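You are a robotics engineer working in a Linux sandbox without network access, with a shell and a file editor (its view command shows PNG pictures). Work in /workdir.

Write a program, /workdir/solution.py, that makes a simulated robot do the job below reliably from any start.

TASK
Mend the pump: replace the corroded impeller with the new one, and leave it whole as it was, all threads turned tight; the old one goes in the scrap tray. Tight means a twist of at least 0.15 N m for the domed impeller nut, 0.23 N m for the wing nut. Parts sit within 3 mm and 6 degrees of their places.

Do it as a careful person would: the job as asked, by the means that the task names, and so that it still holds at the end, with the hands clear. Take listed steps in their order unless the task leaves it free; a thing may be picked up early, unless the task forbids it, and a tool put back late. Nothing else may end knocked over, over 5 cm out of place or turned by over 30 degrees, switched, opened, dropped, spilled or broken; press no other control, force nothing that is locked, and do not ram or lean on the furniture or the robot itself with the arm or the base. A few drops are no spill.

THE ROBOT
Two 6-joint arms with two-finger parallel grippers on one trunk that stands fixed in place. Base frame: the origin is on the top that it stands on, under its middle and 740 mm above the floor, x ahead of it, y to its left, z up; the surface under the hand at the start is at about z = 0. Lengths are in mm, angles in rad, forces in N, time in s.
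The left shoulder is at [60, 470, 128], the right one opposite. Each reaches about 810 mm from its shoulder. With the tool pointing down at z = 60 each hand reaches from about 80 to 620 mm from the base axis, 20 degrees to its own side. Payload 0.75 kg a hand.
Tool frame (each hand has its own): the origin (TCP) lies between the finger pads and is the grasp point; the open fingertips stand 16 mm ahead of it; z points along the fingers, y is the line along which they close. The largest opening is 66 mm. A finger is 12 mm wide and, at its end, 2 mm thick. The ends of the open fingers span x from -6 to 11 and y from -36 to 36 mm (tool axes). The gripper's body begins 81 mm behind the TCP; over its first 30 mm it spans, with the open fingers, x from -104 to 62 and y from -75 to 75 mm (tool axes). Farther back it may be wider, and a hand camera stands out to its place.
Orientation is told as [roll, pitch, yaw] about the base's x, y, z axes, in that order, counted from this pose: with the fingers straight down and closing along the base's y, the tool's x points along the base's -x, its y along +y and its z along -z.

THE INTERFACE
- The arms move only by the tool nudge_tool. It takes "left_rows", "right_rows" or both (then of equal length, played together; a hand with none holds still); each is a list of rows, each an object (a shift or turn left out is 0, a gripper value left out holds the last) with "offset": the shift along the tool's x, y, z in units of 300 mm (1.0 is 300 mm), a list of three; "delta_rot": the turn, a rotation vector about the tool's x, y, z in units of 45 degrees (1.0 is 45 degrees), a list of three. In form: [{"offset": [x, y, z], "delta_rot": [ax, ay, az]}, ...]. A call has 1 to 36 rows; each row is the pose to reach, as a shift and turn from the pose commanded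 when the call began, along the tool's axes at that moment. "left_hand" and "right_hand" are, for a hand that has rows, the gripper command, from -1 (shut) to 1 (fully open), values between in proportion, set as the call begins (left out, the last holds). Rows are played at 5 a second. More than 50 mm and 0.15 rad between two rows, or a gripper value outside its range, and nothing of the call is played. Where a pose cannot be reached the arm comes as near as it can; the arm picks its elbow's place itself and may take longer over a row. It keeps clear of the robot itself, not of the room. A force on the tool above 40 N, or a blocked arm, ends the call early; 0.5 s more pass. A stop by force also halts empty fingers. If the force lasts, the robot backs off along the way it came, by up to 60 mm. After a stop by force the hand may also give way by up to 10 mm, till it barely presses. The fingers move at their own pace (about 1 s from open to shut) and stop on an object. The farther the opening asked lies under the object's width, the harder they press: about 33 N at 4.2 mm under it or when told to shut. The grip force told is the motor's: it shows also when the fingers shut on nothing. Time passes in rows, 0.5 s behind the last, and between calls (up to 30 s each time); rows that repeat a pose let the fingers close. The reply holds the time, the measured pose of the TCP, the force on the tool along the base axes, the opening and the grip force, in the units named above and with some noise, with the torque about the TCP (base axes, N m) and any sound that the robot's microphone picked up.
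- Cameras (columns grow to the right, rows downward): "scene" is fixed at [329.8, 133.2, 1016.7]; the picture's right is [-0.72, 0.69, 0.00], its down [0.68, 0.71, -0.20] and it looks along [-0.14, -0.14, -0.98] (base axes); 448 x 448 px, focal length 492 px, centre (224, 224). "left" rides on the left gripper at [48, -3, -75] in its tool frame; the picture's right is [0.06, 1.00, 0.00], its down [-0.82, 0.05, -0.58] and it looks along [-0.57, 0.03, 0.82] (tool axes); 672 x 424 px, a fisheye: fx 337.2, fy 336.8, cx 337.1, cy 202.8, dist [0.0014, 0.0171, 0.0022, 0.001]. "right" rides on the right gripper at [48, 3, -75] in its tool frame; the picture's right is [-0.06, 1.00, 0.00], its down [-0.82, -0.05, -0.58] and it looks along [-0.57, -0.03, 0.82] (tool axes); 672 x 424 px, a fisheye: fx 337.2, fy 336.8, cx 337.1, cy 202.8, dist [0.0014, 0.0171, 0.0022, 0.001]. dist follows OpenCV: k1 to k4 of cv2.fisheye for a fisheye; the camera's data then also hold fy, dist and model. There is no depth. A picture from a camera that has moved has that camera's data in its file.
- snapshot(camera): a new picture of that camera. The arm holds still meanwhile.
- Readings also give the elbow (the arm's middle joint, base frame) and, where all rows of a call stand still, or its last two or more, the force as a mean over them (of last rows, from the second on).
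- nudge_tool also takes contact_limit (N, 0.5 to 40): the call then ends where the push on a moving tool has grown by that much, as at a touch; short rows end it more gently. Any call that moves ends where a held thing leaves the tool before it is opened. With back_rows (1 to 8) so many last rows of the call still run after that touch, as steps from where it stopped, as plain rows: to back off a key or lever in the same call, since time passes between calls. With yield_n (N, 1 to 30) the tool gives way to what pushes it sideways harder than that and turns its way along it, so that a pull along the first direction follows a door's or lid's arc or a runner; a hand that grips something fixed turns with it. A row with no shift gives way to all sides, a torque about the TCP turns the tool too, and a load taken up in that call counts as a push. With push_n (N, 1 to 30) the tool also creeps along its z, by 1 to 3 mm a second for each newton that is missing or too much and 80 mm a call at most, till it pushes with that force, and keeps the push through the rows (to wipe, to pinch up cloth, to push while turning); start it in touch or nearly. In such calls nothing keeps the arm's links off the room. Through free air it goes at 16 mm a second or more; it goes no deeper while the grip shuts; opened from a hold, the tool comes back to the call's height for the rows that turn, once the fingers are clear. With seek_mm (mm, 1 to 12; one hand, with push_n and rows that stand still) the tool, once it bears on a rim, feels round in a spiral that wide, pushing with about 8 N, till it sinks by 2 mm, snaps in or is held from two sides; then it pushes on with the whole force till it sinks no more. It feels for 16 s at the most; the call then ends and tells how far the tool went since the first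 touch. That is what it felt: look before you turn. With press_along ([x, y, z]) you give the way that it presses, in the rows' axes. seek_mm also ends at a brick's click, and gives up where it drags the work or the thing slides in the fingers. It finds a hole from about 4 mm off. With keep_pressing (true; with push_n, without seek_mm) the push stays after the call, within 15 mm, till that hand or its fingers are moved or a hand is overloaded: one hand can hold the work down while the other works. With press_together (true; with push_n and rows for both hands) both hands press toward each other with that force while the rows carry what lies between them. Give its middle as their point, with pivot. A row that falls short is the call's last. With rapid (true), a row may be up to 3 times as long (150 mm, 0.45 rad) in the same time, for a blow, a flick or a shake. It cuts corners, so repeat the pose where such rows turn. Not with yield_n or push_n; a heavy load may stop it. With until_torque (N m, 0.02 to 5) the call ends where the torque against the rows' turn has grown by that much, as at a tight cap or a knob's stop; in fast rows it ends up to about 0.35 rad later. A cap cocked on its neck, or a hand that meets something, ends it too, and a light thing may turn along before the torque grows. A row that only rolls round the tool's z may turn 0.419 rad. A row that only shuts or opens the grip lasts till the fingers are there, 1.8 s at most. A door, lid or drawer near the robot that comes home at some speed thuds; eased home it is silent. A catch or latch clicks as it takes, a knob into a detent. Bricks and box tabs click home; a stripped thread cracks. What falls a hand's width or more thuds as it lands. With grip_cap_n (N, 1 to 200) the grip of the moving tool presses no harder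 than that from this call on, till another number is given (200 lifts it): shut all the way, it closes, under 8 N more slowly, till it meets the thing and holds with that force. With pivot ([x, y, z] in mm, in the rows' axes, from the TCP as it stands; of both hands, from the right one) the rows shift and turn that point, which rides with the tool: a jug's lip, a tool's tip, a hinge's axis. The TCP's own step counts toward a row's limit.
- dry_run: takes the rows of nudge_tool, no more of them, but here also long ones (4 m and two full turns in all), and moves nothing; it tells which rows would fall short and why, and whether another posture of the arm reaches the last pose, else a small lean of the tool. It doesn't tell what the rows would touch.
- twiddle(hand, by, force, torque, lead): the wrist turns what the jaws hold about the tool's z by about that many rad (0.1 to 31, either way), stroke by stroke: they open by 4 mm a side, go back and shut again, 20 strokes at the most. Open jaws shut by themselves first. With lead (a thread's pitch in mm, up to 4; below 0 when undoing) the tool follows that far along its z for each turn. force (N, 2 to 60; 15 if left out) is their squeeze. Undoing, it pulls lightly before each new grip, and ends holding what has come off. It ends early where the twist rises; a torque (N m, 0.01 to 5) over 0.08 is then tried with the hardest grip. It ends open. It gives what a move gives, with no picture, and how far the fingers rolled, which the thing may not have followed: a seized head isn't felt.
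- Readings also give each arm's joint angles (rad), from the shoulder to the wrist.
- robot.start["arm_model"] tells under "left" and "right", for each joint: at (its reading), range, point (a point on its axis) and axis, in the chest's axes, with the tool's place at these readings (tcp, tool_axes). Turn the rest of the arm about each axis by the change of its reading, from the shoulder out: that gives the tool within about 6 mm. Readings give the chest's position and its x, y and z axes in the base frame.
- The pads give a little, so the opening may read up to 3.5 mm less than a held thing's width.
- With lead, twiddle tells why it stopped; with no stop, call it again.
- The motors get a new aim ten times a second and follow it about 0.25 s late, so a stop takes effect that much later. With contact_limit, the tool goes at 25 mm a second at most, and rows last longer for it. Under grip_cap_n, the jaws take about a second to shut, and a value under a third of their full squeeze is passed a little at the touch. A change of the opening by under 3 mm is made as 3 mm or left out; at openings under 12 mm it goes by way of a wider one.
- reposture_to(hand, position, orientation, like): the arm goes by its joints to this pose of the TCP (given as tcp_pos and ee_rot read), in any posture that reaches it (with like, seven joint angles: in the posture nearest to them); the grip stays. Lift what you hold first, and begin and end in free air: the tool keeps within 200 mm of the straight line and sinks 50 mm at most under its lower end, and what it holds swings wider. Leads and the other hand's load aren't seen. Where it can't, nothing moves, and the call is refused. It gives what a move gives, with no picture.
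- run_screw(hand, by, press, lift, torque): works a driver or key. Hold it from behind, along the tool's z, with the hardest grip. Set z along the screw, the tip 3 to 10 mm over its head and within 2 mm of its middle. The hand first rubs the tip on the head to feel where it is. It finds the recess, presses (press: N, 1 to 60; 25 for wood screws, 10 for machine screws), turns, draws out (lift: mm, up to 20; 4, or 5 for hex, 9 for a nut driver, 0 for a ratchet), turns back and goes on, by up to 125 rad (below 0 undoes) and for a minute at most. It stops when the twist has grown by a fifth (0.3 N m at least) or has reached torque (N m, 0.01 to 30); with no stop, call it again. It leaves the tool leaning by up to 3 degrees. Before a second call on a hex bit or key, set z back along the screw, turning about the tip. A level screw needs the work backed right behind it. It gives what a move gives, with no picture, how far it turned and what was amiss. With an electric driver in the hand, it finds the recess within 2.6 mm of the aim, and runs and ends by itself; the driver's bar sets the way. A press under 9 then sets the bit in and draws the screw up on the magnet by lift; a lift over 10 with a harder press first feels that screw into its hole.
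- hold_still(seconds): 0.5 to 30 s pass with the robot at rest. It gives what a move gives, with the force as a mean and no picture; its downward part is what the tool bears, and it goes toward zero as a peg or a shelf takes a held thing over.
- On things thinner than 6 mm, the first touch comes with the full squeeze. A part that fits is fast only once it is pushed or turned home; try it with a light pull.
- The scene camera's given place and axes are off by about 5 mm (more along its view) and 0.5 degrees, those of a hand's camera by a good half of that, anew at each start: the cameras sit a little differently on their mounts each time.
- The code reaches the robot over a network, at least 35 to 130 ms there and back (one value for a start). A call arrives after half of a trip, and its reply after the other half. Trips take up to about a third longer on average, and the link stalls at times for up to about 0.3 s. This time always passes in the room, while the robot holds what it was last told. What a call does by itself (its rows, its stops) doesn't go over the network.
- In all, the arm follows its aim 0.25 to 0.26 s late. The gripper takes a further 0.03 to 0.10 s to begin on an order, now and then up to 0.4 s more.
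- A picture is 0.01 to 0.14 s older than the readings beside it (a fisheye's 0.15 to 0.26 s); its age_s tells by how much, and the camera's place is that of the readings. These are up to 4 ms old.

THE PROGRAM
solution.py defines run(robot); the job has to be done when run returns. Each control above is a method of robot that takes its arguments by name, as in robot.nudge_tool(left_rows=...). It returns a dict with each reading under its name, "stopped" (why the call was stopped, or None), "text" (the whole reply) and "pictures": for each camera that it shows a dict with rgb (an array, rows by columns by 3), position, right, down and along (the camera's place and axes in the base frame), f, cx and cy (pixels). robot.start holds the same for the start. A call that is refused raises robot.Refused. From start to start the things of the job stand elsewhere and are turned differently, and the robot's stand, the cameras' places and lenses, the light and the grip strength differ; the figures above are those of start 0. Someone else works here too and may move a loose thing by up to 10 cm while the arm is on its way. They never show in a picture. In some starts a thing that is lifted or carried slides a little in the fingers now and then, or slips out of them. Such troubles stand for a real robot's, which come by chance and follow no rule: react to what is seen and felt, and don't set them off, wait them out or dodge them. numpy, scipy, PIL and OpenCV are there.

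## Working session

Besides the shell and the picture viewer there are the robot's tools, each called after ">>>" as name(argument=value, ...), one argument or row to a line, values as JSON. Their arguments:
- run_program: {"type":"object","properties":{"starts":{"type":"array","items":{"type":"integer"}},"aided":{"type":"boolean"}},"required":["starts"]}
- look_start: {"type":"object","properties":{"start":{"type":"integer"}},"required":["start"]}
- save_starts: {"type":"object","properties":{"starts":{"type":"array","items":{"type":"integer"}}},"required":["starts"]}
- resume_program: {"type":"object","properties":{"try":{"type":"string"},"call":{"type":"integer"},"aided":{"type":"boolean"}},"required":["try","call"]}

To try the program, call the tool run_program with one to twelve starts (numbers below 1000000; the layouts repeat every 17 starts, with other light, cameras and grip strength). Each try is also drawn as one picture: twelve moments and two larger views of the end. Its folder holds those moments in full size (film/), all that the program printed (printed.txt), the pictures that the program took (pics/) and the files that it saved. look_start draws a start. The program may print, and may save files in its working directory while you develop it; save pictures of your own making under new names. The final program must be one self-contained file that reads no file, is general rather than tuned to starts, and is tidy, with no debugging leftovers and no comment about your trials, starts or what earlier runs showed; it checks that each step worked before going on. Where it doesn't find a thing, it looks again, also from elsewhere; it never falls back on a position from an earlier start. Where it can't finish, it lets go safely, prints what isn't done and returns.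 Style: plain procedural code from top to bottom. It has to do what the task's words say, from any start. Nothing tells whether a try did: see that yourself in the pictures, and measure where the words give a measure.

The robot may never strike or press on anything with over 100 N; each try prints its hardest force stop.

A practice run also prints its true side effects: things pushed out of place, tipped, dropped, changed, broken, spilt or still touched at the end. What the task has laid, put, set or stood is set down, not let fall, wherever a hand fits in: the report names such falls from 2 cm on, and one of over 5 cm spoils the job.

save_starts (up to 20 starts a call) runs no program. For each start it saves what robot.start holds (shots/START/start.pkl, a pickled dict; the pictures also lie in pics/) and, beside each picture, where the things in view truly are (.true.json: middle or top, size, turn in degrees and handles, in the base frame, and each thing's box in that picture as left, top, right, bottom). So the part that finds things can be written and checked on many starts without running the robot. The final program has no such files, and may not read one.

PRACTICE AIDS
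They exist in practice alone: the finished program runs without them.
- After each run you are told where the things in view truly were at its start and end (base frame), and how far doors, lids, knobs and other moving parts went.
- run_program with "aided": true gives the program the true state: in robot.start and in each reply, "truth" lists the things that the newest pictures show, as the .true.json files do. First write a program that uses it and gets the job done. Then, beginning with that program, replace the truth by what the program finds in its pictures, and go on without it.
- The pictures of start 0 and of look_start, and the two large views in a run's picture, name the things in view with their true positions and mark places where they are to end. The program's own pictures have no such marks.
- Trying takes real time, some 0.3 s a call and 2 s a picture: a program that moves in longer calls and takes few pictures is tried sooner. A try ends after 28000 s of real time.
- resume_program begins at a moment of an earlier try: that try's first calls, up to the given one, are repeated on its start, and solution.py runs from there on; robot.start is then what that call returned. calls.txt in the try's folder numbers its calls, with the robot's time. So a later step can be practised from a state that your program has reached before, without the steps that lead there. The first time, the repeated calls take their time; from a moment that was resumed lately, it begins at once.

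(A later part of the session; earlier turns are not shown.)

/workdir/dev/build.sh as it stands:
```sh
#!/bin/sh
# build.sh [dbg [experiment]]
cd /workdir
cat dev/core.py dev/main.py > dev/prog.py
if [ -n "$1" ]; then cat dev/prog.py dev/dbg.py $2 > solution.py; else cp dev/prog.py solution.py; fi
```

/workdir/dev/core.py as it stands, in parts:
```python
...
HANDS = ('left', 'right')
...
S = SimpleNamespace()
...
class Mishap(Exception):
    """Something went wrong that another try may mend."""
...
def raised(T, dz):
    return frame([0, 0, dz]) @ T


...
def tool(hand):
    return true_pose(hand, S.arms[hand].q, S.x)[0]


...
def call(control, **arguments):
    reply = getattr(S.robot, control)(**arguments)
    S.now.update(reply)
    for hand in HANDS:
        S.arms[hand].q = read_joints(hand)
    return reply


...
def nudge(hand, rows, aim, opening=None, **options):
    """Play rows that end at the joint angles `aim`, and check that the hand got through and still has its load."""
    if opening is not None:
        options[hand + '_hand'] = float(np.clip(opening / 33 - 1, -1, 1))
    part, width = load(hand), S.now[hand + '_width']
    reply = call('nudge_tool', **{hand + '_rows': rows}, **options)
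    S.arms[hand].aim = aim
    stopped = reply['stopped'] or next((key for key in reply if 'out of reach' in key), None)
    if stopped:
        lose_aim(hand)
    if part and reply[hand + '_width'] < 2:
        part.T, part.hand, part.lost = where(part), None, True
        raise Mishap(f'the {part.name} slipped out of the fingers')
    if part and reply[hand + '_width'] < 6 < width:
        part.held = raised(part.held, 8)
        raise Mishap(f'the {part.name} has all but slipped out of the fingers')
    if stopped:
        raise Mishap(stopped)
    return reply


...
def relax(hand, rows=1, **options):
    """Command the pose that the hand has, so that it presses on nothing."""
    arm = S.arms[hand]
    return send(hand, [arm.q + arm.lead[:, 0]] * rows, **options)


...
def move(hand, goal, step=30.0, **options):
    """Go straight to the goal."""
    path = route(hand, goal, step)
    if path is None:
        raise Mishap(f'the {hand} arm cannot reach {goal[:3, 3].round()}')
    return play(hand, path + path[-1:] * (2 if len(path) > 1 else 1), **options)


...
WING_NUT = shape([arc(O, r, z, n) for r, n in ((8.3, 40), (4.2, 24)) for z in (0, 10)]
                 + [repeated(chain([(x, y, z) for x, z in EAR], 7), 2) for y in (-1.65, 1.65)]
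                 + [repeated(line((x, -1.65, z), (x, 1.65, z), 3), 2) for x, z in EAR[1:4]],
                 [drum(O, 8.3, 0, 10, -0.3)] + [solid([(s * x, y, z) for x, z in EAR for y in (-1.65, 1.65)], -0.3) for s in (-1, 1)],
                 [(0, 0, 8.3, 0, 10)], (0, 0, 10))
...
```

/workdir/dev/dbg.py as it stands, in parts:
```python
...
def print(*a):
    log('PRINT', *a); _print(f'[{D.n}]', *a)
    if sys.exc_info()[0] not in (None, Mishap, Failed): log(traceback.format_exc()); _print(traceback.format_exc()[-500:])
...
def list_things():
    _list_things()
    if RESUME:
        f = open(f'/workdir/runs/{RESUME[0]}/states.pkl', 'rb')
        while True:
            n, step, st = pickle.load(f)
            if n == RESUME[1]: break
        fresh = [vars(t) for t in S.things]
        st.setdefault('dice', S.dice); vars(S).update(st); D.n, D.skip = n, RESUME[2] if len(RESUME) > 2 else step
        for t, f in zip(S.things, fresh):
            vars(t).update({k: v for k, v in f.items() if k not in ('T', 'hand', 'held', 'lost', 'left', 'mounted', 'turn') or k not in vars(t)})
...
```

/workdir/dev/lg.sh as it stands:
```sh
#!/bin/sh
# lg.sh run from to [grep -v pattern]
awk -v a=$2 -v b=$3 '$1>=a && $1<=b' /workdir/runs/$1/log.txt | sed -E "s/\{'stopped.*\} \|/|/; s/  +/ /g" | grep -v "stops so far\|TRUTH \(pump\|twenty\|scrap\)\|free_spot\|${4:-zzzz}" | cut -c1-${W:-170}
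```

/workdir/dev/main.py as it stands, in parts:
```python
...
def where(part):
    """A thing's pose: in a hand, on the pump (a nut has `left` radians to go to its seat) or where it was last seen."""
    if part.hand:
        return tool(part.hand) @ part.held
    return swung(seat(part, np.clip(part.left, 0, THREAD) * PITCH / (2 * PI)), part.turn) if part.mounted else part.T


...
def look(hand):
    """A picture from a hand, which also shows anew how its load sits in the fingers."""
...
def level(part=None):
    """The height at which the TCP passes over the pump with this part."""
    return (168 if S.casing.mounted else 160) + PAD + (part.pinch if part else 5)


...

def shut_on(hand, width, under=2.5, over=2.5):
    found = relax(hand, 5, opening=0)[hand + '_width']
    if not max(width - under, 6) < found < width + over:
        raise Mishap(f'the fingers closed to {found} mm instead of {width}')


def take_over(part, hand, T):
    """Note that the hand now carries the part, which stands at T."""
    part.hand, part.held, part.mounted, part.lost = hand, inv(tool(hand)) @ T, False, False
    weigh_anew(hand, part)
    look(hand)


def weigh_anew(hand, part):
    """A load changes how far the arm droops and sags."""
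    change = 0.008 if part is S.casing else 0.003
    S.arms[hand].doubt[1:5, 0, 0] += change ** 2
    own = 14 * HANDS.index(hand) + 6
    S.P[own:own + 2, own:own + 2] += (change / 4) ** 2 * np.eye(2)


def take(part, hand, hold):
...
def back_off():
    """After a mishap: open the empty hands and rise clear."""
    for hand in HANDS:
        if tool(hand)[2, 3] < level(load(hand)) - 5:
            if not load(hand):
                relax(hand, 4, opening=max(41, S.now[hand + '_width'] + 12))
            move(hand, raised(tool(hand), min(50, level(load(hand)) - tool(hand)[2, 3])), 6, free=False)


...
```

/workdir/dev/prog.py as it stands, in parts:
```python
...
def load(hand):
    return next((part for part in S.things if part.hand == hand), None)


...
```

>>> run_program(
  starts=[324,325,326,327,328,329,330,331,332,333,334,335],
  aided=true,
)

```text
start 324: the program ran to its end; ended at 1173 s after 650 calls; force stops 0; side effects: none; picture: runs/057_start324/film.png
truly, at the start (base frame, mm): new impeller middle [209.0, -68.0, 10.0], turned 82.0 degrees; blue pump casing middle [171.0, 70.0, 125.0], turned -90.0 degrees; domed impeller nut middle [160.0, 70.0, 136.0], turned -90.0 degrees; wing nut middle [160.0, 128.0, 138.0], turned -90.0 degrees; wing nut middle [160.0, 12.0, 138.0], turned -90.0 degrees; corroded impeller middle [160.0, 70.0, 117.0], turned -90.0 degrees; scrap top [262.0, -269.0, 4.0], turned -115.0 degrees; pump leaflet middle [464.0, 76.0, 133.0], turned -100.0 degrees; scrap tray middle [262.0, -269.0, 16.0], turned -115.0 degrees; twenty tooth gear middle [400.0, 350.0, 10.0], turned -82.0 degrees
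truly, at the end (base frame, mm): blue pump casing middle [172.0, 70.0, 125.0], turned -90.0 degrees; domed impeller nut middle [160.0, 70.0, 136.0], turned 21.0 degrees; wing nut middle [160.0, 128.0, 138.0], turned -153.0 degrees; wing nut middle [160.0, 12.0, 138.0], turned 21.0 degrees; corroded impeller middle [263.0, -271.0, 14.0], turned -33.0 degrees; scrap top [262.0, -269.0, 4.0], turned -115.0 degrees; twenty tooth gear middle [400.0, 350.0, 10.0], turned -82.0 degrees; scrap tray middle [262.0, -269.0, 16.0], turned -115.0 degrees; pump leaflet middle [464.0, 76.0, 133.0], turned -100.0 degrees
[650] The pump is mended.
end t 1173.1 calls 650 cpu 69

start 325: the program ran to its end; ended at 1157 s after 647 calls; force stops 0; side effects: none; picture: runs/057_start325/film.png
truly, at the start (base frame, mm): new impeller middle [239.0, 283.0, 10.0], turned 107.0 degrees; blue pump casing middle [128.0, -20.0, 125.0], turned 90.0 degrees; domed impeller nut middle [140.0, -20.0, 136.0], turned 90.0 degrees; wing nut middle [140.0, -78.0, 138.0], turned 90.0 degrees; wing nut middle [140.0, 38.0, 138.0], turned 90.0 degrees; corroded impeller middle [140.0, -20.0, 117.0], turned 90.0 degrees; scrap top [67.0, 224.0, 4.0], turned 106.0 degrees; scrap tray middle [67.0, 224.0, 16.0], turned 106.0 degrees
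truly, at the end (base frame, mm): new impeller middle [140.0, -20.0, 117.0], turned 90.0 degrees; blue pump casing middle [128.0, -20.0, 125.0], turned 90.0 degrees; domed impeller nut middle [140.0, -20.0, 136.0], turned 173.0 degrees; wing nut middle [140.0, -78.0, 138.0], turned -67.0 degrees; corroded impeller middle [57.0, 225.0, 14.0], turned 63.0 degrees; scrap top [67.0, 223.0, 4.0], turned 106.0 degrees; scrap tray middle [67.0, 223.0, 16.0], turned 106.0 degrees
[647] The pump is mended.
end t 1156.9 calls 647 cpu 68

start 326: the program ran to its end; ended at 1144 s after 615 calls; force stops 0; side effects: none; picture: runs/057_start326/film.png
truly, at the start (base frame, mm): new impeller middle [39.0, -188.0, 10.0], turned 55.0 degrees; blue pump casing middle [172.0, 70.0, 125.0], turned -90.0 degrees; domed impeller nut middle [160.0, 70.0, 136.0], turned -90.0 degrees; wing nut middle [160.0, 128.0, 138.0], turned -90.0 degrees; wing nut middle [160.0, 12.0, 138.0], turned -90.0 degrees; scrap top [220.0, -208.0, 4.0], turned -98.0 degrees; pump leaflet middle [447.0, -51.0, 133.0], turned -79.0 degrees; scrap tray middle [220.0, -208.0, 16.0], turned -98.0 degrees; twenty tooth gear middle [400.0, 350.0, 10.0], turned -82.0 degrees
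truly, at the end (base frame, mm): blue pump casing middle [171.0, 71.0, 125.0], turned -90.0 degrees; domed impeller nut middle [160.0, 70.0, 136.0], turned 83.0 degrees; wing nut middle [160.0, 128.0, 138.0], turned -142.0 degrees; wing nut middle [160.0, 12.0, 138.0], turned 23.0 degrees; corroded impeller middle [214.0, -201.0, 14.0], turned -148.0 degrees; scrap top [220.0, -208.0, 4.0], turned -98.0 degrees; twenty tooth gear middle [400.0, 350.0, 10.0], turned -82.0 degrees; scrap tray middle [220.0, -208.0, 16.0], turned -98.0 degrees; pump leaflet middle [447.0, -51.0, 133.0], turned -79.0 degrees
[615] The pump is mended.
end t 1144.0 calls 615 cpu 73

start 327: the program ran to its end; ended at 1214 s after 685 calls; force stops 0; side effects: none; picture: runs/057_start327/film.png
truly, at the start (base frame, mm): new impeller middle [221.0, -57.0, 10.0], turned -38.0 degrees; blue pump casing middle [171.0, 70.0, 125.0], turned -90.0 degrees; domed impeller nut middle [160.0, 70.0, 136.0], turned -90.0 degrees; wing nut middle [160.0, 128.0, 138.0], turned -90.0 degrees; wing nut middle [160.0, 12.0, 138.0], turned -90.0 degrees; scrap top [205.0, -252.0, 4.0], turned -71.0 degrees; pump leaflet middle [449.0, -28.0, 133.0], turned -95.0 degrees; scrap tray middle [205.0, -252.0, 16.0], turned -71.0 degrees; twenty tooth gear middle [400.0, 350.0, 10.0], turned -82.0 degrees
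truly, at the end (base frame, mm): blue pump casing middle [172.0, 70.0, 125.0], turned -90.0 degrees; domed impeller nut middle [160.0, 70.0, 136.0], turned 22.0 degrees; wing nut middle [160.0, 128.0, 138.0], turned -147.0 degrees; wing nut middle [160.0, 12.0, 138.0], turned -68.0 degrees; corroded impeller middle [199.0, -241.0, 14.0], turned -151.0 degrees; scrap top [205.0, -252.0, 4.0], turned -71.0 degrees; twenty tooth gear middle [400.0, 350.0, 10.0], turned -82.0 degrees; scrap tray middle [205.0, -252.0, 16.0], turned -71.0 degrees
[440] Mishap: the casing slipped out of the fingers.
[685] The pump is mended.
end t 1213.8 calls 685 cpu 73

start 328: the program ran to its end; ended at 1130 s after 601 calls; force stops 0; side effects: none; picture: runs/057_start328/film.png
truly, at the start (base frame, mm): new impeller middle [19.0, -229.0, 10.0], turned -128.0 degrees; blue pump casing middle [171.0, 70.0, 125.0], turned -90.0 degrees; domed impeller nut middle [160.0, 70.0, 136.0], turned -90.0 degrees; wing nut middle [160.0, 128.0, 138.0], turned -90.0 degrees; wing nut middle [160.0, 12.0, 138.0], turned -90.0 degrees; corroded impeller middle [160.0, 70.0, 117.0], turned -90.0 degrees; scrap top [261.0, -236.0, 4.0], turned -94.0 degrees; pump leaflet middle [458.0, 12.0, 133.0], turned -89.0 degrees; scrap tray middle [261.0, -236.0, 16.0], turned -94.0 degrees; twenty tooth gear middle [400.0, 350.0, 10.0], turned -82.0 degrees
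truly, at the end (base frame, mm): blue pump casing middle [172.0, 69.0, 125.0], turned -90.0 degrees; domed impeller nut middle [160.0, 70.0, 136.0], turned -43.0 degrees; wing nut middle [160.0, 128.0, 138.0], turned -151.0 degrees; wing nut middle [160.0, 12.0, 138.0], turned 22.0 degrees; corroded impeller middle [254.0, -230.0, 14.0], turned -150.0 degrees; scrap top [261.0, -236.0, 4.0], turned -94.0 degrees; twenty tooth gear middle [400.0, 350.0, 10.0], turned -82.0 degrees; scrap tray middle [261.0, -236.0, 16.0], turned -94.0 degrees
[601] The pump is mended.
end t 1130.1 calls 601 cpu 73

start 329: the program ran to its end; ended at 1176 s after 603 calls; force stops 0; side effects: none; picture: runs/057_start329/film.png
truly, at the start (base frame, mm): new impeller middle [174.0, -48.0, 10.0], turned 167.0 degrees; blue pump casing middle [171.0, 70.0, 125.0], turned -90.0 degrees; domed impeller nut middle [160.0, 70.0, 136.0], turned -90.0 degrees; wing nut middle [160.0, 128.0, 138.0], turned -90.0 degrees; wing nut middle [160.0, 12.0, 138.0], turned -90.0 degrees; scrap top [111.0, -201.0, 4.0], turned -68.0 degrees; pump leaflet middle [416.0, 44.0, 133.0], turned -89.0 degrees; scrap tray middle [111.0, -201.0, 16.0], turned -68.0 degrees; twenty tooth gear middle [400.0, 350.0, 10.0], turned -82.0 degrees
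truly, at the end (base frame, mm): blue pump casing middle [171.0, 70.0, 125.0], turned -90.0 degrees; domed impeller nut middle [160.0, 70.0, 136.0], turned -50.0 degrees; wing nut middle [160.0, 128.0, 138.0], turned -24.0 degrees; wing nut middle [160.0, 12.0, 138.0], turned 27.0 degrees; corroded impeller middle [109.0, -196.0, 14.0], turned -148.0 degrees; scrap top [111.0, -201.0, 4.0], turned -68.0 degrees; twenty tooth gear middle [400.0, 350.0, 10.0], turned -82.0 degrees; scrap tray middle [111.0, -201.0, 16.0], turned -68.0 degrees; pump leaflet middle [416.0, 44.0, 133.0], turned -89.0 degrees
[288] Mishap: the new impeller lies otherwise than it seemed.
[603] The pump is mended.
end t 1175.6 calls 603 cpu 70

start 330: the program ran to its end; ended at 1384 s after 737 calls; force stops 0; side effects: none; picture: runs/057_start330/film.png
truly, at the start (base frame, mm): new impeller middle [123.0, -147.0, 10.0], turned 71.0 degrees; blue pump casing middle [171.0, 70.0, 125.0], turned -90.0 degrees; domed impeller nut middle [160.0, 70.0, 136.0], turned -90.0 degrees; wing nut middle [160.0, 128.0, 138.0], turned -90.0 degrees; wing nut middle [160.0, 12.0, 138.0], turned -90.0 degrees; corroded impeller middle [160.0, 70.0, 117.0], turned -90.0 degrees; scrap top [308.0, -256.0, 4.0], turned -70.0 degrees; pump leaflet middle [394.0, 83.0, 133.0], turned -84.0 degrees; scrap tray middle [308.0, -256.0, 16.0], turned -70.0 degrees; twenty tooth gear middle [400.0, 350.0, 10.0], turned -82.0 degrees
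truly, at the end (base frame, mm): blue pump casing middle [172.0, 70.0, 125.0], turned -90.0 degrees; domed impeller nut middle [160.0, 70.0, 136.0], turned -86.0 degrees; wing nut middle [160.0, 128.0, 138.0], turned 171.0 degrees; wing nut middle [160.0, 12.0, 138.0], turned 7.0 degrees; corroded impeller middle [314.0, -257.0, 14.0], turned -4.0 degrees; scrap top [308.0, -256.0, 4.0], turned -70.0 degrees; twenty tooth gear middle [400.0, 350.0, 10.0], turned -82.0 degrees; scrap tray middle [308.0, -256.0, 16.0], turned -70.0 degrees; pump leaflet middle [394.0, 83.0, 133.0], turned -84.0 degrees
[97] Mishap: the wing nut slipped out of the fingers.
[173] Mishap: the wing nut slipped out of the fingers.
[281] Mishap: the corroded impeller slipped out of the fingers.
[356] Mishap: the domed nut slipped out of the fingers.
[363] Mishap: the domed nut lies otherwise than it seemed.
[367] Mishap: the domed nut lies otherwise than it seemed.
[406] Mishap: the domed nut slipped out of the fingers.
[737] The pump is mended.
end t 1384.3 calls 737 cpu 121

start 331: the program ran to its end; ended at 606 s after 299 calls; force stops 4, the hardest at 47 N; side effects: none; picture: runs/057_start331/film.png
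truly, at the start (base frame, mm): new impeller middle [190.0, -77.0, 10.0], turned 130.0 degrees; blue pump casing middle [172.0, 70.0, 125.0], turned -90.0 degrees; domed impeller nut middle [160.0, 70.0, 136.0], turned -90.0 degrees; wing nut middle [160.0, 128.0, 138.0], turned -90.0 degrees; wing nut middle [160.0, 12.0, 138.0], turned -90.0 degrees; corroded impeller middle [160.0, 70.0, 117.0], turned -90.0 degrees; scrap top [104.0, -259.0, 4.0], turned 108.0 degrees; pump leaflet middle [405.0, 79.0, 133.0], turned -109.0 degrees; scrap tray middle [104.0, -259.0, 16.0], turned 108.0 degrees; twenty tooth gear middle [400.0, 350.0, 10.0], turned -82.0 degrees
truly, at the end (base frame, mm): new impeller middle [190.0, -77.0, 10.0], turned 130.0 degrees; blue pump casing middle [79.0, 240.0, 29.0], turned -60.0 degrees; domed impeller nut middle [219.0, 253.0, 10.0], turned -83.0 degrees; wing nut middle [159.0, 313.0, 11.0], turned 32.0 degrees; wing nut middle [237.0, 334.0, 11.0], turned 90.0 degrees; corroded impeller middle [160.0, 70.0, 117.0], turned -87.0 degrees; scrap top [104.0, -259.0, 4.0], turned 108.0 degrees; pump leaflet middle [405.0, 79.0, 133.0], turned -109.0 degrees; twenty tooth gear middle [400.0, 350.0, 10.0], turned -82.0 degrees; scrap tray middle [104.0, -259.0, 16.0], turned 108.0 degrees
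[290] Mishap: stopped in row 7 (right hand): the held thing left the tool; the commanded pose is now the measured one.
[292] Mishap: stopped in row 7 (right hand): the force on the tool passed its limit at 44 N (the readings are from after the stop); the commanded pose is now the measured one.
[294] Mishap: stopped in row 6 (right hand): the force on the tool passed its limit at 47 N (the readings are from after the stop); the commanded pose is now the measured one.
[296] Mishap: stopped in row 6 (right hand): the force on the tool passed its limit at 40 N (the readings are from after the stop); the commanded pose is now the measured one.
[298] Mishap: stopped in row 7 (right hand): the force on the tool passed its limit at 42 N (the readings are from after the stop); the commanded pose is now the measured one.
[299] Mishap: the right hand finds no clear way to [ 107. -267.  144.].
[299] Mishap: the right arm cannot reach [162.  68. 190.].
[299] Mishap: the right arm cannot reach [162.  68. 190.].
[299] Stopped: it went wrong too often. Not done: put the corroded impeller in the scrap tray; fit the new impeller; screw the domed nut on; put the casing back; screw a wing nut on; screw a wing nut on.
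[299] Mishap: the right hand finds no clear way to [ 119. -119.   90.].
[299] Mishap: the right arm cannot reach [162.  68. 190.].
[299] Mishap: the right arm cannot reach [162.  68. 190.].
[299] Mishap: the right arm cannot reach [162.  68. 190.].
[299] Mishap: the right arm cannot reach [162.  68. 190.].
[299] Mishap: the right arm cannot reach [162.  68. 190.].
[299] Mishap: the right arm cannot reach [162.  68. 190.].
[299] Mishap: the right arm cannot reach [162.  68. 190.].
[299] The hands could not be taken clear.
end t 606.4 calls 299 cpu 49

start 332: the program ran to its end; ended at 1194 s after 656 calls; force stops 0; side effects: none; picture: runs/057_start332/film.png
truly, at the start (base frame, mm): new impeller middle [295.0, -5.0, 10.0], turned 155.0 degrees; blue pump casing middle [128.0, -70.0, 125.0], turned 90.0 degrees; domed impeller nut middle [140.0, -70.0, 136.0], turned 90.0 degrees; wing nut middle [140.0, -128.0, 138.0], turned 90.0 degrees; wing nut middle [140.0, -12.0, 138.0], turned 90.0 degrees; scrap top [112.0, 166.0, 4.0], turned 59.0 degrees
truly, at the end (base frame, mm): new impeller middle [140.0, -70.0, 117.0], turned 89.0 degrees; blue pump casing middle [128.0, -70.0, 125.0], turned 90.0 degrees; domed impeller nut middle [140.0, -70.0, 136.0], turned 172.0 degrees; wing nut middle [140.0, -128.0, 138.0], turned -68.0 degrees; wing nut middle [140.0, -12.0, 138.0], turned -89.0 degrees; corroded impeller middle [107.0, 163.0, 14.0], turned 118.0 degrees; scrap top [113.0, 166.0, 4.0], turned 59.0 degrees; scrap tray middle [113.0, 166.0, 16.0], turned 59.0 degrees
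[197] Mishap: the casing slipped out of the fingers.
[656] The pump is mended.
end t 1194.2 calls 656 cpu 73

start 333: the program ran to its end; ended at 1252 s after 664 calls; force stops 0; side effects: none; picture: runs/057_start333/film.png
truly, at the start (base frame, mm): new impeller middle [119.0, 232.0, 10.0], turned 122.0 degrees; blue pump casing middle [172.0, 70.0, 125.0], turned -90.0 degrees; domed impeller nut middle [160.0, 70.0, 136.0], turned -90.0 degrees; wing nut middle [160.0, 128.0, 138.0], turned -90.0 degrees; wing nut middle [160.0, 12.0, 138.0], turned -90.0 degrees; corroded impeller middle [160.0, 70.0, 117.0], turned -90.0 degrees; scrap top [84.0, -279.0, 4.0], turned -77.0 degrees; pump leaflet middle [460.0, 41.0, 133.0], turned -86.0 degrees; twenty tooth gear middle [400.0, 350.0, 10.0], turned -82.0 degrees
truly, at the end (base frame, mm): blue pump casing middle [172.0, 70.0, 125.0], turned -90.0 degrees; domed impeller nut middle [160.0, 70.0, 136.0], turned 26.0 degrees; wing nut middle [160.0, 128.0, 138.0], turned 7.0 degrees; wing nut middle [160.0, 12.0, 138.0], turned 153.0 degrees; corroded impeller middle [77.0, -270.0, 14.0], turned -153.0 degrees; scrap top [84.0, -278.0, 4.0], turned -77.0 degrees; twenty tooth gear middle [400.0, 350.0, 10.0], turned -82.0 degrees; scrap tray middle [84.0, -278.0, 16.0], turned -77.0 degrees; pump leaflet middle [460.0, 41.0, 133.0], turned -86.0 degrees
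[331] Mishap: the domed nut is not where it was.
[664] The pump is mended.
end t 1251.7 calls 664 cpu 77

start 334: the program ran to its end; ended at 1243 s after 677 calls; force stops 0; side effects: none; picture: runs/057_start334/film.png
truly, at the start (base frame, mm): new impeller middle [279.0, 10.0, 10.0], turned -32.0 degrees; blue pump casing middle [128.0, -20.0, 125.0], turned 90.0 degrees; domed impeller nut middle [140.0, -20.0, 136.0], turned 90.0 degrees; wing nut middle [140.0, -78.0, 138.0], turned 90.0 degrees; wing nut middle [140.0, 38.0, 138.0], turned 90.0 degrees; corroded impeller middle [140.0, -20.0, 117.0], turned 90.0 degrees; scrap top [170.0, 187.0, 4.0], turned 66.0 degrees; scrap tray middle [170.0, 187.0, 16.0], turned 66.0 degrees
truly, at the end (base frame, mm): shaft seal middle [139.0, -18.0, 103.0], turned 90.0 degrees; new impeller middle [140.0, -20.0, 117.0], turned 88.0 degrees; blue pump casing middle [129.0, -20.0, 125.0], turned 90.0 degrees; domed impeller nut middle [140.0, -20.0, 136.0], turned -138.0 degrees; wing nut middle [140.0, -78.0, 138.0], turned -56.0 degrees; wing nut middle [140.0, 38.0, 138.0], turned -54.0 degrees; corroded impeller middle [182.0, 176.0, 14.0], turned -100.0 degrees; scrap top [170.0, 187.0, 4.0], turned 66.0 degrees; scrap tray middle [170.0, 187.0, 16.0], turned 66.0 degrees
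[294] Mishap: the corroded impeller slipped out of the fingers.
[677] The pump is mended.
end t 1243.2 calls 677 cpu 86

start 335: the program ran to its end; ended at 1255 s after 672 calls; force stops 0; side effects: none; picture: runs/057_start335/film.png
truly, at the start (base frame, mm): new impeller middle [282.0, 258.0, 10.0], turned 14.0 degrees; blue pump casing middle [128.0, -20.0, 125.0], turned 90.0 degrees; domed impeller nut middle [140.0, -20.0, 136.0], turned 90.0 degrees; wing nut middle [140.0, -78.0, 138.0], turned 90.0 degrees; wing nut middle [140.0, 38.0, 138.0], turned 90.0 degrees; corroded impeller middle [140.0, -20.0, 117.0], turned 90.0 degrees; scrap top [115.0, 173.0, 4.0], turned 130.0 degrees; scrap tray middle [115.0, 173.0, 16.0], turned 130.0 degrees
truly, at the end (base frame, mm): new impeller middle [140.0, -20.0, 117.0], turned 89.0 degrees; blue pump casing middle [129.0, -20.0, 125.0], turned 90.0 degrees; domed impeller nut middle [140.0, -20.0, 136.0], turned -83.0 degrees; wing nut middle [140.0, -78.0, 138.0], turned -53.0 degrees; wing nut middle [140.0, 38.0, 138.0], turned -69.0 degrees; corroded impeller middle [128.0, 169.0, 14.0], turned 89.0 degrees; scrap top [115.0, 173.0, 4.0], turned 130.0 degrees; scrap tray middle [115.0, 173.0, 16.0], turned 130.0 degrees
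[672] The pump is mended.
end t 1254.8 calls 672 cpu 66
```

```bash
cd /workdir/dev; W=230 ./lg.sh 057_start331 272 300 | head -120
```

```text
 272 556.2 TRUTH domed impeller nut (219.0, 253.0, 10.0, -83.0, 0)
 273 559.0 - press left 4.50 => None | l [221.1 248.2 20.8] yaw -18.1 lean 0.9 q6 0.60 F [-5.4, 4.7, 18.8] T [0.15, 0.06, 0.0] w 18.8 g 33.0
 273 559.0 > release domed nut
 277 563.1 fit DOMED_NUT pic277 score 0.71 n 120 [221.1 247.8 1.3] yaw -90.3 lean 0.3 off [ 0.6 -0. 1.1 0.2 0.3 -0. ]
 277 563.1 - see_loose pic277 domed nut => True 
 277 563.1 ======== step 5 scrap corroded impeller cpu 41
 277 563.1 - plan corroded impeller right [ 108.3 -265.9 4. ] => [ns, 1.87] 
 277 563.1 > take corroded impeller right ns
 278 568.4 - travel left [310. 399.5 320. ] yaw -0.0 lean 0.0 => None | l [308.4 403.7 316.6] yaw -0.4 lean 0.9 q6 0.23 F [-2.0, 0.7, -0.5] T [-0.02, -0.03, -0.02] w 34.8 g 0.0
 279 572.8 - travel right [154.5 53.5 169.5] yaw 60.0 lean 20.6 42 => None | r [144.9 57.1 177.1] yaw 60.4 lean 21.5 q6 0.41 F [-0.3, 0.7, 1.3] T [0.01, 0.03, 0.03] w 42.0 g 0.0
 280 572.8 fit pump pic280 score 0.71 n 329 [164.1 65.6 5.6] yaw -89.8 lean 0.2 off 
 281 574.5 - travel right [157.6 60.3 152.7] yaw 60.0 lean 20.6 42 => None | r [157.7 61.7 153.6] yaw 59.7 lean 20.7 q6 0.39 F [-0.1, 1.1, 0.1] T [-0.06, -0.02, -0.01] w 42.0 g 0.2
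 282 574.5 fit pump pic282 score 0.66 n 276 [161.3 65.6 -0.3] yaw -89.9 lean 0.5 off [ 0.2 -0.4 -0.3 0.1 -0.4 0.1]
 287 580.4 - trim right [160.4 65.4 137.7] yaw 60.0 lean 20.6 1.00 => None | miss [ 0.2 -0.3 1.4 -0.2 0.4 -0.4]
 288 580.4 TRUTH corroded impeller (160.0, 70.0, 117.0, -84.0, 1)
 288 582.0 - shut_on right 22.30 2.50 => None r [159.9 66. 137.3] yaw 60.3 lean 21.3 q6 0.39 F [0.3, 0.7, 2.1] T [0.01, 0.0, -0.04] w 22.2 g 32.6
 289 582.0 fit IMPELLER pic289 score 0.42 n 221 [160.9 67.3 107.5] yaw -88.6 lean 0.9 off [ 0.1 -0.8 0.2 0.1 -0.8 1.4]
 289 582.0 fit IMPELLER pic289 score 0.43 n 222 [160.9 67.2 107.5] yaw -88.6 lean 1.3 off 
 290 582.0 TRUTH corroded impeller (160.0, 70.0, 117.0, -87.0, 0)
 290 582.0 !! stopped in row 7 (right hand): the held thing left the tool; the commanded pose is now the measured one ['stopped in row 7 (right hand): the held thing left the tool; the commanded pose is now the measured one']
 290 584.4 PRINT Mishap: stopped in row 7 (right hand): the held thing left the tool; the commanded pose is now the measured one.
 290 584.4 > back_off
 291 587.0 - target_now corroded impeller [ 108.3 -265.9 4. ] => [ 108.3 -265.9 4. ] yaw -120.0 lean 0.0 
 291 587.0 > hover corroded impeller [ 108.3 -265.9 4. ] yaw -120.0 lean 0.0 110
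 292 587.0 !! stopped in row 7 (right hand): the force on the tool passed its limit at 44 N (the readings are from after the stop); the commanded pose is now the measured one ['stopped in row 7 (right hand): the force on the tool 
 292 589.3 PRINT Mishap: stopped in row 7 (right hand): the force on the tool passed its limit at 44 N (the readings are from after the stop); the commanded pose is now the measured one.
 292 589.3 > back_off
 293 591.9 - target_now corroded impeller [ 108.3 -265.9 4. ] => [ 108.3 -265.9 4. ] yaw -120.0 lean 0.0 
 293 591.9 > hover corroded impeller [ 108.3 -265.9 4. ] yaw -120.0 lean 0.0 110
 294 591.9 !! stopped in row 6 (right hand): the force on the tool passed its limit at 47 N (the readings are from after the stop); the commanded pose is now the measured one ['stopped in row 6 (right hand): the force on the tool 
 294 594.5 PRINT Mishap: stopped in row 6 (right hand): the force on the tool passed its limit at 47 N (the readings are from after the stop); the commanded pose is now the measured one.
 294 594.5 > back_off
 295 596.9 - target_now corroded impeller [ 108.3 -265.9 4. ] => [ 108.3 -265.9 4. ] yaw -120.0 lean 0.0 
 295 596.9 > hover corroded impeller [ 108.3 -265.9 4. ] yaw -120.0 lean 0.0 110
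 296 596.9 !! stopped in row 6 (right hand): the force on the tool passed its limit at 40 N (the readings are from after the stop); the commanded pose is now the measured one ['stopped in row 6 (right hand): the force on the tool 
 296 599.2 PRINT Mishap: stopped in row 6 (right hand): the force on the tool passed its limit at 40 N (the readings are from after the stop); the commanded pose is now the measured one.
 296 599.2 > back_off
 297 601.6 - target_now corroded impeller [ 108.3 -265.9 4. ] => [ 108.3 -265.9 4. ] yaw -120.0 lean 0.0 
 297 601.6 > hover corroded impeller [ 108.3 -265.9 4. ] yaw -120.0 lean 0.0 110
 298 601.6 !! stopped in row 7 (right hand): the force on the tool passed its limit at 42 N (the readings are from after the stop); the commanded pose is now the measured one ['stopped in row 7 (right hand): the force on the tool 
 298 604.0 PRINT Mishap: stopped in row 7 (right hand): the force on the tool passed its limit at 42 N (the readings are from after the stop); the commanded pose is now the measured one.
 298 604.0 > back_off
 299 606.4 - target_now corroded impeller [ 108.3 -265.9 4. ] => [ 108.3 -265.9 4. ] yaw -120.0 lean 0.0 
 299 606.4 > hover corroded impeller [ 108.3 -265.9 4. ] yaw -120.0 lean 0.0 110
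 299 606.4 PRINT Mishap: the right hand finds no clear way to [ 107. -267. 144.].
 299 606.4 > back_off
 299 606.4 PRINT Mishap: the right arm cannot reach [162. 68. 190.].
 299 606.4 > back_off
 299 606.4 PRINT Mishap: the right arm cannot reach [162. 68. 190.].
 299 606.4 PRINT Stopped: it went wrong too often. Not done: put the corroded impeller in the scrap tray; fit the new impeller; screw the domed nut on; put the casing back; screw a wing nut on; screw a wing nut on.
 299 606.4 ======== step 6 clear_away cpu 47
 299 606.4 > put_aside corroded impeller [right]
 299 606.4 - target_now corroded impeller [ 120. -120. 0.] => [ 120. -120. 0.] yaw 180.0 lean 0.0 
 299 606.4 > hover corroded impeller [ 120. -120. 0.] yaw 180.0 lean 0.0 60
 299 606.4 PRINT Mishap: the right hand finds no clear way to [ 119. -119. 90.].
 299 606.4 > back_off
 299 606.4 PRINT Mishap: the right arm cannot reach [162. 68. 190.].
 299 606.4 > back_off
 299 606.4 PRINT Mishap: the right arm cannot reach [162. 68. 190.].
 299 606.4 > back_off
 299 606.4 PRINT Mishap: the right arm cannot reach [162. 68. 190.].
 299 606.4 > back_off
 299 606.4 PRINT Mishap: the right arm cannot reach [162. 68. 190.].
 299 606.4 > back_off
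 299 606.4 PRINT Mishap: the right arm cannot reach [162. 68. 190.].
 299 606.4 > back_off
 299 606.4 PRINT Mishap: the right arm cannot reach [162. 68. 190.].
 299 606.4 > back_off
 299 606.4 PRINT Mishap: the right arm cannot reach [162. 68. 190.].
 299 606.4 PRINT The hands could not be taken clear.
```

```bash
cd /workdir/dev; cat > s25.py <<'E'
import pickle,sys,numpy as np
np.set_printoptions(precision=3,suppress=True,linewidth=200)
run,a,b=sys.argv[1],int(sys.argv[2]),int(sys.argv[3])
f=open(f'/workdir/runs/{run}/replies.pkl','rb')
while True:
    try: n,name,args,r=pickle.load(f)
    except EOFError: break
    if a<=n<=b:
        h=sys.argv[4] if len(sys.argv)>4 else 'right'
        rows=args.get(h+'_rows')
        print(n,name,{k:v for k,v in args.items() if 'rows' not in k}, len(rows or []), (np.array(rows[-1].get('offset',[0,0,0]))*300) if rows else '')
        if name!='snapshot': print('    ',r['t'],r[h+'_tcp_pos'],r[h+'_ee_rot'],'F',r[h+'_wrist_force'],'T',r[h+'_torque'],'w',r[h+'_width'],r[h+'_gripper_force'],'q',r[h+'_joint angles'],r.get('stopped'), [ (t['name'],t.get('centre'),t.get('yaw'),t.get('tilt')) for t in r.get('truth',[]) if 'corr' in t['name']])
E
python s25.py 057_start331 286 299; ls ../runs/057_start331/ ../runs/057_start331/film
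```

```text
286 nudge_tool {} 2 [-0.567 -0.66  -0.893]
     579.4 [163.2, 63.2, 134.1] [-0.031, -0.349, 1.103] F [0.6, 0.1, -0.2] T [-0.01, 0.02, -0.04] w 42.0 0.1 q [1.431, 0.449, 0.0, 1.292, -0.159, 1.084, 0.384] None [('corroded impeller', [160.0, 70.0, 117.0], -90.0, 0)]
287 nudge_tool {} 2 [ 1.019 -0.506 -0.121]
     580.4 [163.3, 63.1, 134.1] [-0.031, -0.349, 1.105] F [0.4, 0.7, 0.2] T [0.03, -0.02, -0.01] w 42.0 0.0 q [1.431, 0.449, 0.0, 1.292, -0.159, 1.084, 0.384] None [('corroded impeller', [160.0, 70.0, 117.0], -90.0, 0)]
288 nudge_tool {'right_hand': -1.0} 5 [1.626 2.554 3.655]
     582.0 [163.1, 63.4, 135.1] [-0.028, -0.354, 1.1] F [0.3, 0.7, 2.1] T [0.01, 0.0, -0.04] w 22.2 32.6 q [1.431, 0.447, 0.0, 1.292, -0.159, 1.08, 0.387] None [('corroded impeller', [160.0, 70.0, 117.0], -84.0, 1)]
289 snapshot {'camera': 'right'} 0 
290 nudge_tool {} 12 [-14.126  -0.406 -38.715]
     584.4 [162.2, 61.7, 145.2] [-0.035, -0.335, 1.101] F [1.3, 0.7, 0.4] T [0.23, 0.0, 0.03] w 7.4 33.0 q [1.431, 0.447, 0.0, 1.253, -0.154, 1.138, 0.379] stopped in row 7 (right hand): the held thing left the tool; the commanded pose is now the measured one [('corroded impeller', [160.0, 70.0, 117.0], -87.0, 0)]
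291 nudge_tool {} 10 [-15.156  -0.72  -44.619]
     587.0 [162.4, 62.6, 145.9] [-0.045, -0.273, 1.101] F [5.6, 18.7, -34.9] T [0.5, -0.03, -0.02] w 7.2 32.9 q [1.428, 0.494, 0.0, 1.162, -0.136, 1.244, 0.361] None [('corroded impeller', [160.0, 70.0, 117.0], -87.0, 0)]
292 nudge_tool {} 21 [ 318.983 -104.181  -56.311]
     589.3 [162.7, 62.4, 146.3] [-0.017, -0.237, 1.173] F [0.4, -0.9, 0.6] T [0.15, 0.06, 0.25] w 7.4 33.1 q [1.407, 0.508, 0.0, 1.131, -0.075, 1.278, 0.25] stopped in row 7 (right hand): the force on the tool passed its limit at 44 N (the readings are from after the stop); the commanded pose is now the measured one [('corroded impeller', [160.0, 70.0, 117.0], -87.0, 0)]
293 nudge_tool {} 10 [ -9.784   0.274 -39.197]
     591.9 [162.8, 62.8, 147.0] [-0.036, -0.167, 1.164] F [2.4, 8.6, -26.2] T [0.34, -0.02, -0.06] w 7.2 32.5 q [1.408, 0.571, 0.0, 1.016, -0.077, 1.403, 0.253] None [('corroded impeller', [160.0, 70.0, 117.0], -87.0, 0)]
294 nudge_tool {} 22 [330.239 -78.967 -30.919]
     594.5 [163.0, 62.4, 147.2] [-0.012, -0.153, 1.227] F [-1.4, -3.6, 4.6] T [-0.23, -0.03, -0.15] w 7.2 32.5 q [1.395, 0.574, 0.0, 1.007, -0.038, 1.412, 0.171] stopped in row 6 (right hand): the force on the tool passed its limit at 47 N (the readings are from after the stop); the commanded pose is now the measured one [('corroded impeller', [160.0, 70.0, 117.0], -87.0, 0)]
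295 nudge_tool {} 9 [ -6.438  -0.181 -39.186]
     596.9 [163.4, 63.0, 147.7] [-0.011, -0.115, 1.248] F [2.2, 9.6, -30.7] T [0.38, -0.09, 0.01] w 7.2 32.8 q [1.389, 0.609, 0.0, 0.941, -0.026, 1.478, 0.141] None [('corroded impeller', [160.0, 70.0, 117.0], -87.0, 0)]
296 nudge_tool {} 22 [335.768 -59.555  -4.138]
     599.2 [163.9, 62.5, 147.9] [0.031, -0.108, 1.34] F [-1.2, -0.6, 0.3] T [0.16, 0.02, 0.07] w 7.2 33.1 q [1.368, 0.611, 0.0, 0.937, 0.028, 1.485, 0.024] stopped in row 6 (right hand): the force on the tool passed its limit at 40 N (the readings are from after the stop); the commanded pose is now the measured one [('corroded impeller', [160.0, 70.0, 117.0], -87.0, 0)]
297 nudge_tool {} 9 [ -4.575   1.516 -38.791]
     601.6 [163.6, 63.6, 148.7] [0.026, -0.031, 1.337] F [0.0, 2.6, -30.0] T [0.28, -0.11, 0.13] w 7.2 33.0 q [1.37, 0.698, 0.0, 0.778, 0.024, 1.634, 0.033] None [('corroded impeller', [160.0, 70.0, 117.0], -87.0, 0)]
298 nudge_tool {} 22 [340.276 -24.993   9.057]
     604.0 [164.1, 63.1, 149.0] [0.058, -0.009, 1.405] F [-2.1, -3.2, -3.2] T [0.18, -0.06, 0.14] w 7.2 32.6 q [1.356, 0.728, 0.0, 0.723, 0.059, 1.684, -0.044] stopped in row 7 (right hand): the force on the tool passed its limit at 42 N (the readings are from after the stop); the commanded pose is now the measured one [('corroded impeller', [160.0, 70.0, 117.0], -87.0, 0)]
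299 nudge_tool {} 9 [ -0.53    2.717 -38.098]
     606.4 [164.3, 64.3, 149.4] [0.056, 0.068, 1.394] F [-1.0, -2.4, -31.7] T [0.17, -0.09, 0.13] w 7.2 32.8 q [1.358, 0.866, 0.0, 0.464, 0.058, 1.883, -0.021] None [('corroded impeller', [160.0, 70.0, 117.0], -87.0, 0)]
../runs/057_start331/:
calls.txt
film
film.png
fits.pkl
log.txt
pics
pics.pkl
printed.txt
replies.pkl
solution.py
states.pkl

../runs/057_start331/film:
00_0s.png
01_22s.png
02_54s.png
03_95s.png
04_122s.png
05_154s.png
06_194s.png
07_254s.png
08_322s.png
09_398s.png
10_493s.png
11_606s.png
```

View /workdir/runs/057_start331/film.png

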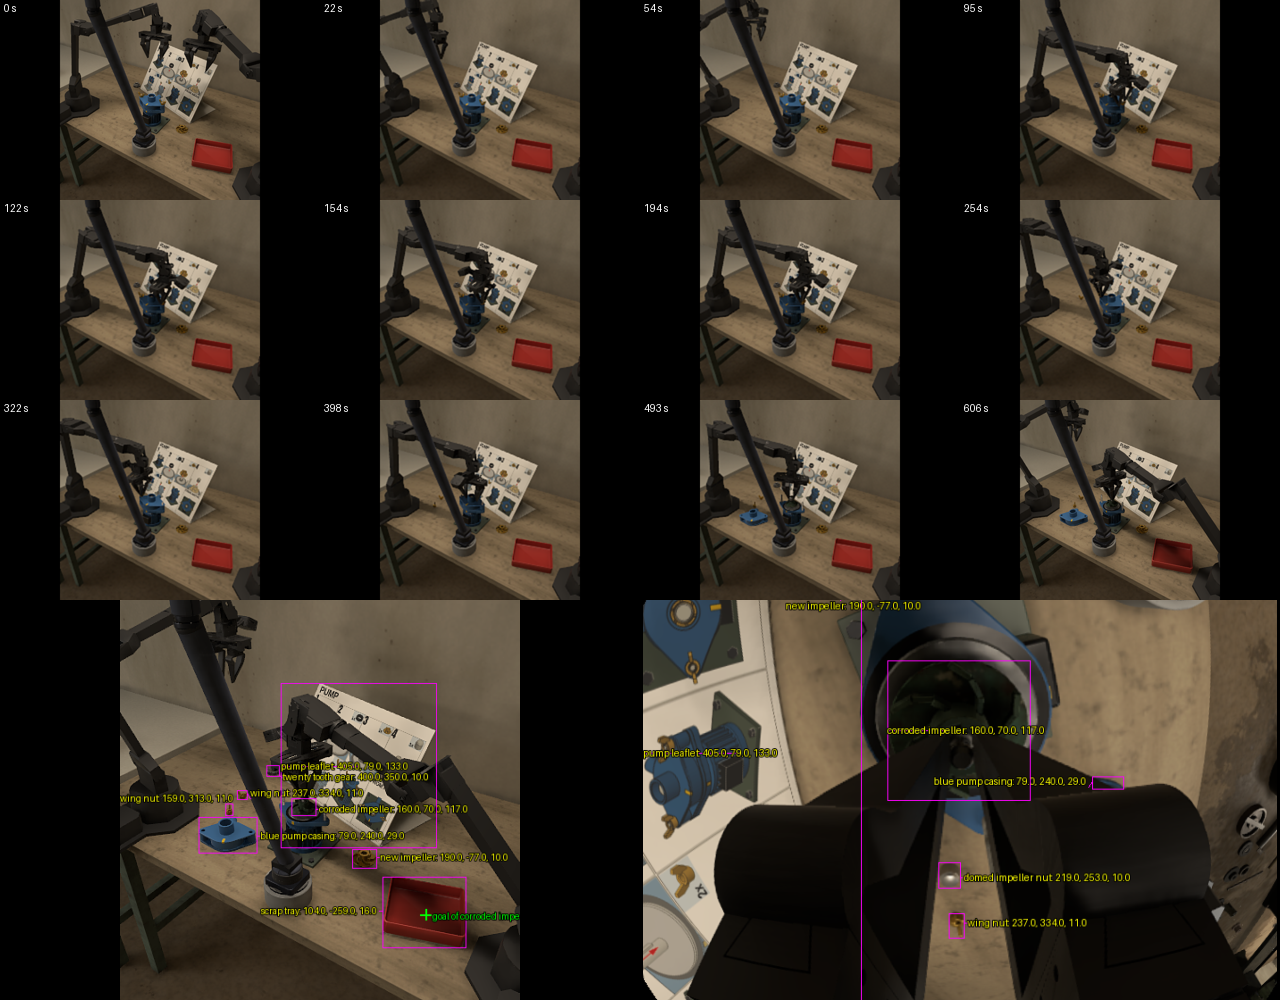

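```bash
cd /workdir/dev; cat > s26.py <<'E'
# all calls without a gripper command where the width changed by >1.5 while gripping
import pickle,glob,numpy as np,os
for d in sorted(glob.glob('/workdir/runs/0[3-9]*_start*')):
    if not os.path.exists(d+'/replies.pkl'): continue
    f=open(d+'/replies.pkl','rb'); last={}; shut={}
    while True:
        try: n,name,args,r=pickle.load(f)
        except EOFError: break
        if name=='snapshot': continue
        for h in ('left','right'):
            w=r.get(h+'_width')
            if w is None: continue
            if h+'_hand' in args: shut[h]=args[h+'_hand']<=-1; 
            elif shut.get(h) and h in last and (abs(w-last[h])>1.5 or r.get('stopped') and 'left the tool' in r['stopped'] and h+'_rows' in args):
                rows=args.get(h+'_rows') or [{}]
                rolling=abs(rows[-1].get('delta_rot',[0,0,0])[2])>0.1 and np.linalg.norm(rows[-1].get('offset',[0,0,0]))*300<2
                if not rolling: print(d[14:],n,h,last[h],'->',w,'z',r[h+'_tcp_pos'][2],'LEFT' if r.get('stopped') and 'left the tool' in r['stopped'] else r.get('stopped'))
            last[h]=w
E
python s26.py
```

```text
032_start1 276 right 22.3 -> 0.0 z 52.2 LEFT
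033_start16 276 left 22.0 -> 0.0 z 192.2 LEFT
034_start16 303 left 21.9 -> 0.0 z 98.0 LEFT
034_start22 352 left 18.8 -> 0.0 z 81.2 LEFT
034_start22 596 left 15.7 -> 0.0 z 183.6 LEFT
035_start25 374 left 18.7 -> 29.8 z 146.1 the twist at the wrist rose to the torque asked for
038_start29 212 right 35.2 -> 0.0 z 150.5 LEFT
038_start29 330 left 22.0 -> 0.0 z 187.6 LEFT
038_start29 544 right 15.6 -> 0.0 z 186.3 LEFT
038_start30 549 left 15.6 -> 0.0 z 186.6 LEFT
039_start45 496 right 15.6 -> 0.0 z 186.6 LEFT
046_start200 268 right 21.9 -> 0.0 z 185.9 LEFT
046_start201 521 right 15.7 -> 2.8 z 101.4 LEFT
046_start213 296 left 22.2 -> 0.0 z 159.0 LEFT
046_start254 154 right 15.7 -> 0.0 z 168.4 LEFT
046_start254 266 left 22.0 -> 0.0 z 189.1 LEFT
048_start304 88 left 15.7 -> 0.0 z 180.3 LEFT
048_start306 279 right 22.1 -> 0.0 z 168.6 LEFT
049_start313 97 left 15.7 -> 0.0 z 186.4 LEFT
049_start313 165 left 15.7 -> 0.0 z 105.7 LEFT
049_start318 504 right 15.6 -> 0.0 z 144.3 LEFT
049_start319 290 right 22.3 -> 0.0 z 140.2 LEFT
049_start319 445 left 35.2 -> 1.4 z 94.6 LEFT
049_start319 503 left 15.7 -> 2.8 z 79.6 None
050_start319 502 left 15.7 -> 0.0 z 184.7 LEFT
051_start319 498 left 15.4 -> 0.0 z 185.0 LEFT
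051_start319 524 left 31.3 -> 0.0 z 78.7 LEFT
052_start319 580 left 30.7 -> 0.0 z 48.7 LEFT
052_start319 607 left 31.4 -> 15.3 z 26.4 LEFT
057_start327 440 left 35.1 -> 0.0 z 210.5 LEFT
057_start330 97 left 15.8 -> 0.0 z 155.6 LEFT
057_start330 173 left 15.5 -> 0.0 z 185.4 LEFT
057_start330 281 right 22.2 -> 0.0 z 174.0 LEFT
057_start330 356 left 19.0 -> 0.0 z 178.6 LEFT
057_start330 406 left 19.0 -> 0.0 z 80.3 LEFT
057_start331 290 right 22.2 -> 7.4 z 145.2 LEFT
057_start332 197 right 35.2 -> 0.0 z 109.2 LEFT
057_start334 294 left 22.1 -> 0.0 z 190.6 LEFT
```

```bash
cd /workdir/dev; python - <<'E'
def edit(path, pairs):
    s=open(path).read()
    for a,b in pairs:
        assert s.count(a)==1,(a,s.count(a))
        s=s.replace(a,b)
    open(path,'w').write(s)
edit('core.py',[('''    part, width = load(hand), S.now[hand + '_width']
    reply = call('nudge_tool\'''','''    reply = call('nudge_tool\''''),
('''    if part and reply[hand + '_width'] < 2:
        part.T, part.hand, part.lost = where(part), None, True
        raise Mishap(f'the {part.name} slipped out of the fingers')
    if part and reply[hand + '_width'] < 6 < width:
        part.held = raised(part.held, 8)
        raise Mishap(f'the {part.name} has all but slipped out of the fingers')
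    if stopped:''','''    check_load(hand)
    if stopped:''')])
edit('main.py',[('''def shut_on(hand, width, under=2.5, over=2.5):
    found = relax(hand, 5, opening=0)[hand + '_width']
    if not max(width - under, 6) < found < width + over:
        raise Mishap(f'the fingers closed to {found} mm instead of {width}')

''','''def shut_on(hand, width, under=2.5, over=2.5):
    found = S.arms[hand].grip = relax(hand, 5, opening=0)[hand + '_width']
    if not max(width - under, 6) < found < width + over:
        raise Mishap(f'the fingers closed to {found} mm instead of {width}')


def lose(part, why):
    part.T, part.hand, part.lost = where(part), None, True
    raise Mishap(f'the {part.name} {why}')


def check_load(hand):
    """Tell from the opening whether the hand still holds its load as it took it. A wing nut may be left hanging by its wings."""
    part, arm, width = load(hand), S.arms[hand], S.now[hand + '_width']
    if part and width < max(arm.grip - 4, 2):
        if part.shape is not WING_NUT or not 2 < width < 6:
            lose(part, 'has slipped out of the fingers')
        part.held, arm.grip = raised(part.held, 8), width
        raise Mishap(f'the {part.name} hangs by its wings')

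'''),
('''    weigh_anew(hand, part)
    look(hand)
''','''    check_load(hand)
    weigh_anew(hand, part)
    look(hand)
'''),
('''    """After a mishap: open the empty hands and rise clear."""
    for hand in HANDS:
        if tool(hand)[2, 3] < level(load(hand)) - 5:
            if not load(hand):
                relax(hand, 4, opening=max(41, S.now[hand + '_width'] + 12))
            move(hand, raised(tool(hand), min(50, level(load(hand)) - tool(hand)[2, 3])), 6, free=False)
''','''    """After a mishap: open the empty hands and rise clear. A load that is stuck fast is let go."""
    for hand in HANDS:
        part, z = load(hand), tool(hand)[2, 3]
        rise = min(50, level(part) - z)
        if rise > 5:
            if not part:
                relax(hand, 4, opening=max(41, S.now[hand + '_width'] + 12))
            force = move(hand, raised(tool(hand), rise), 6, free=False)[hand + '_wrist_force'][2]
            if part and force < -15 and tool(hand)[2, 3] < z + rise / 2:
                relax(hand, 2)
                lose(part, 'is stuck')
''')])
edit('dbg.py',[("st.setdefault('dice', S.dice); vars(S).update(st);","st.setdefault('dice', S.dice); vars(S).update(st); [vars(a).setdefault('grip', 0) for a in S.arms.values()];")])
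E
cat > x33.py <<'E'
RESUME = ('057_start331', 277, 5)
LAST = 7
E
./build.sh dbg dev/x33.py
```

```text
(no output)
```

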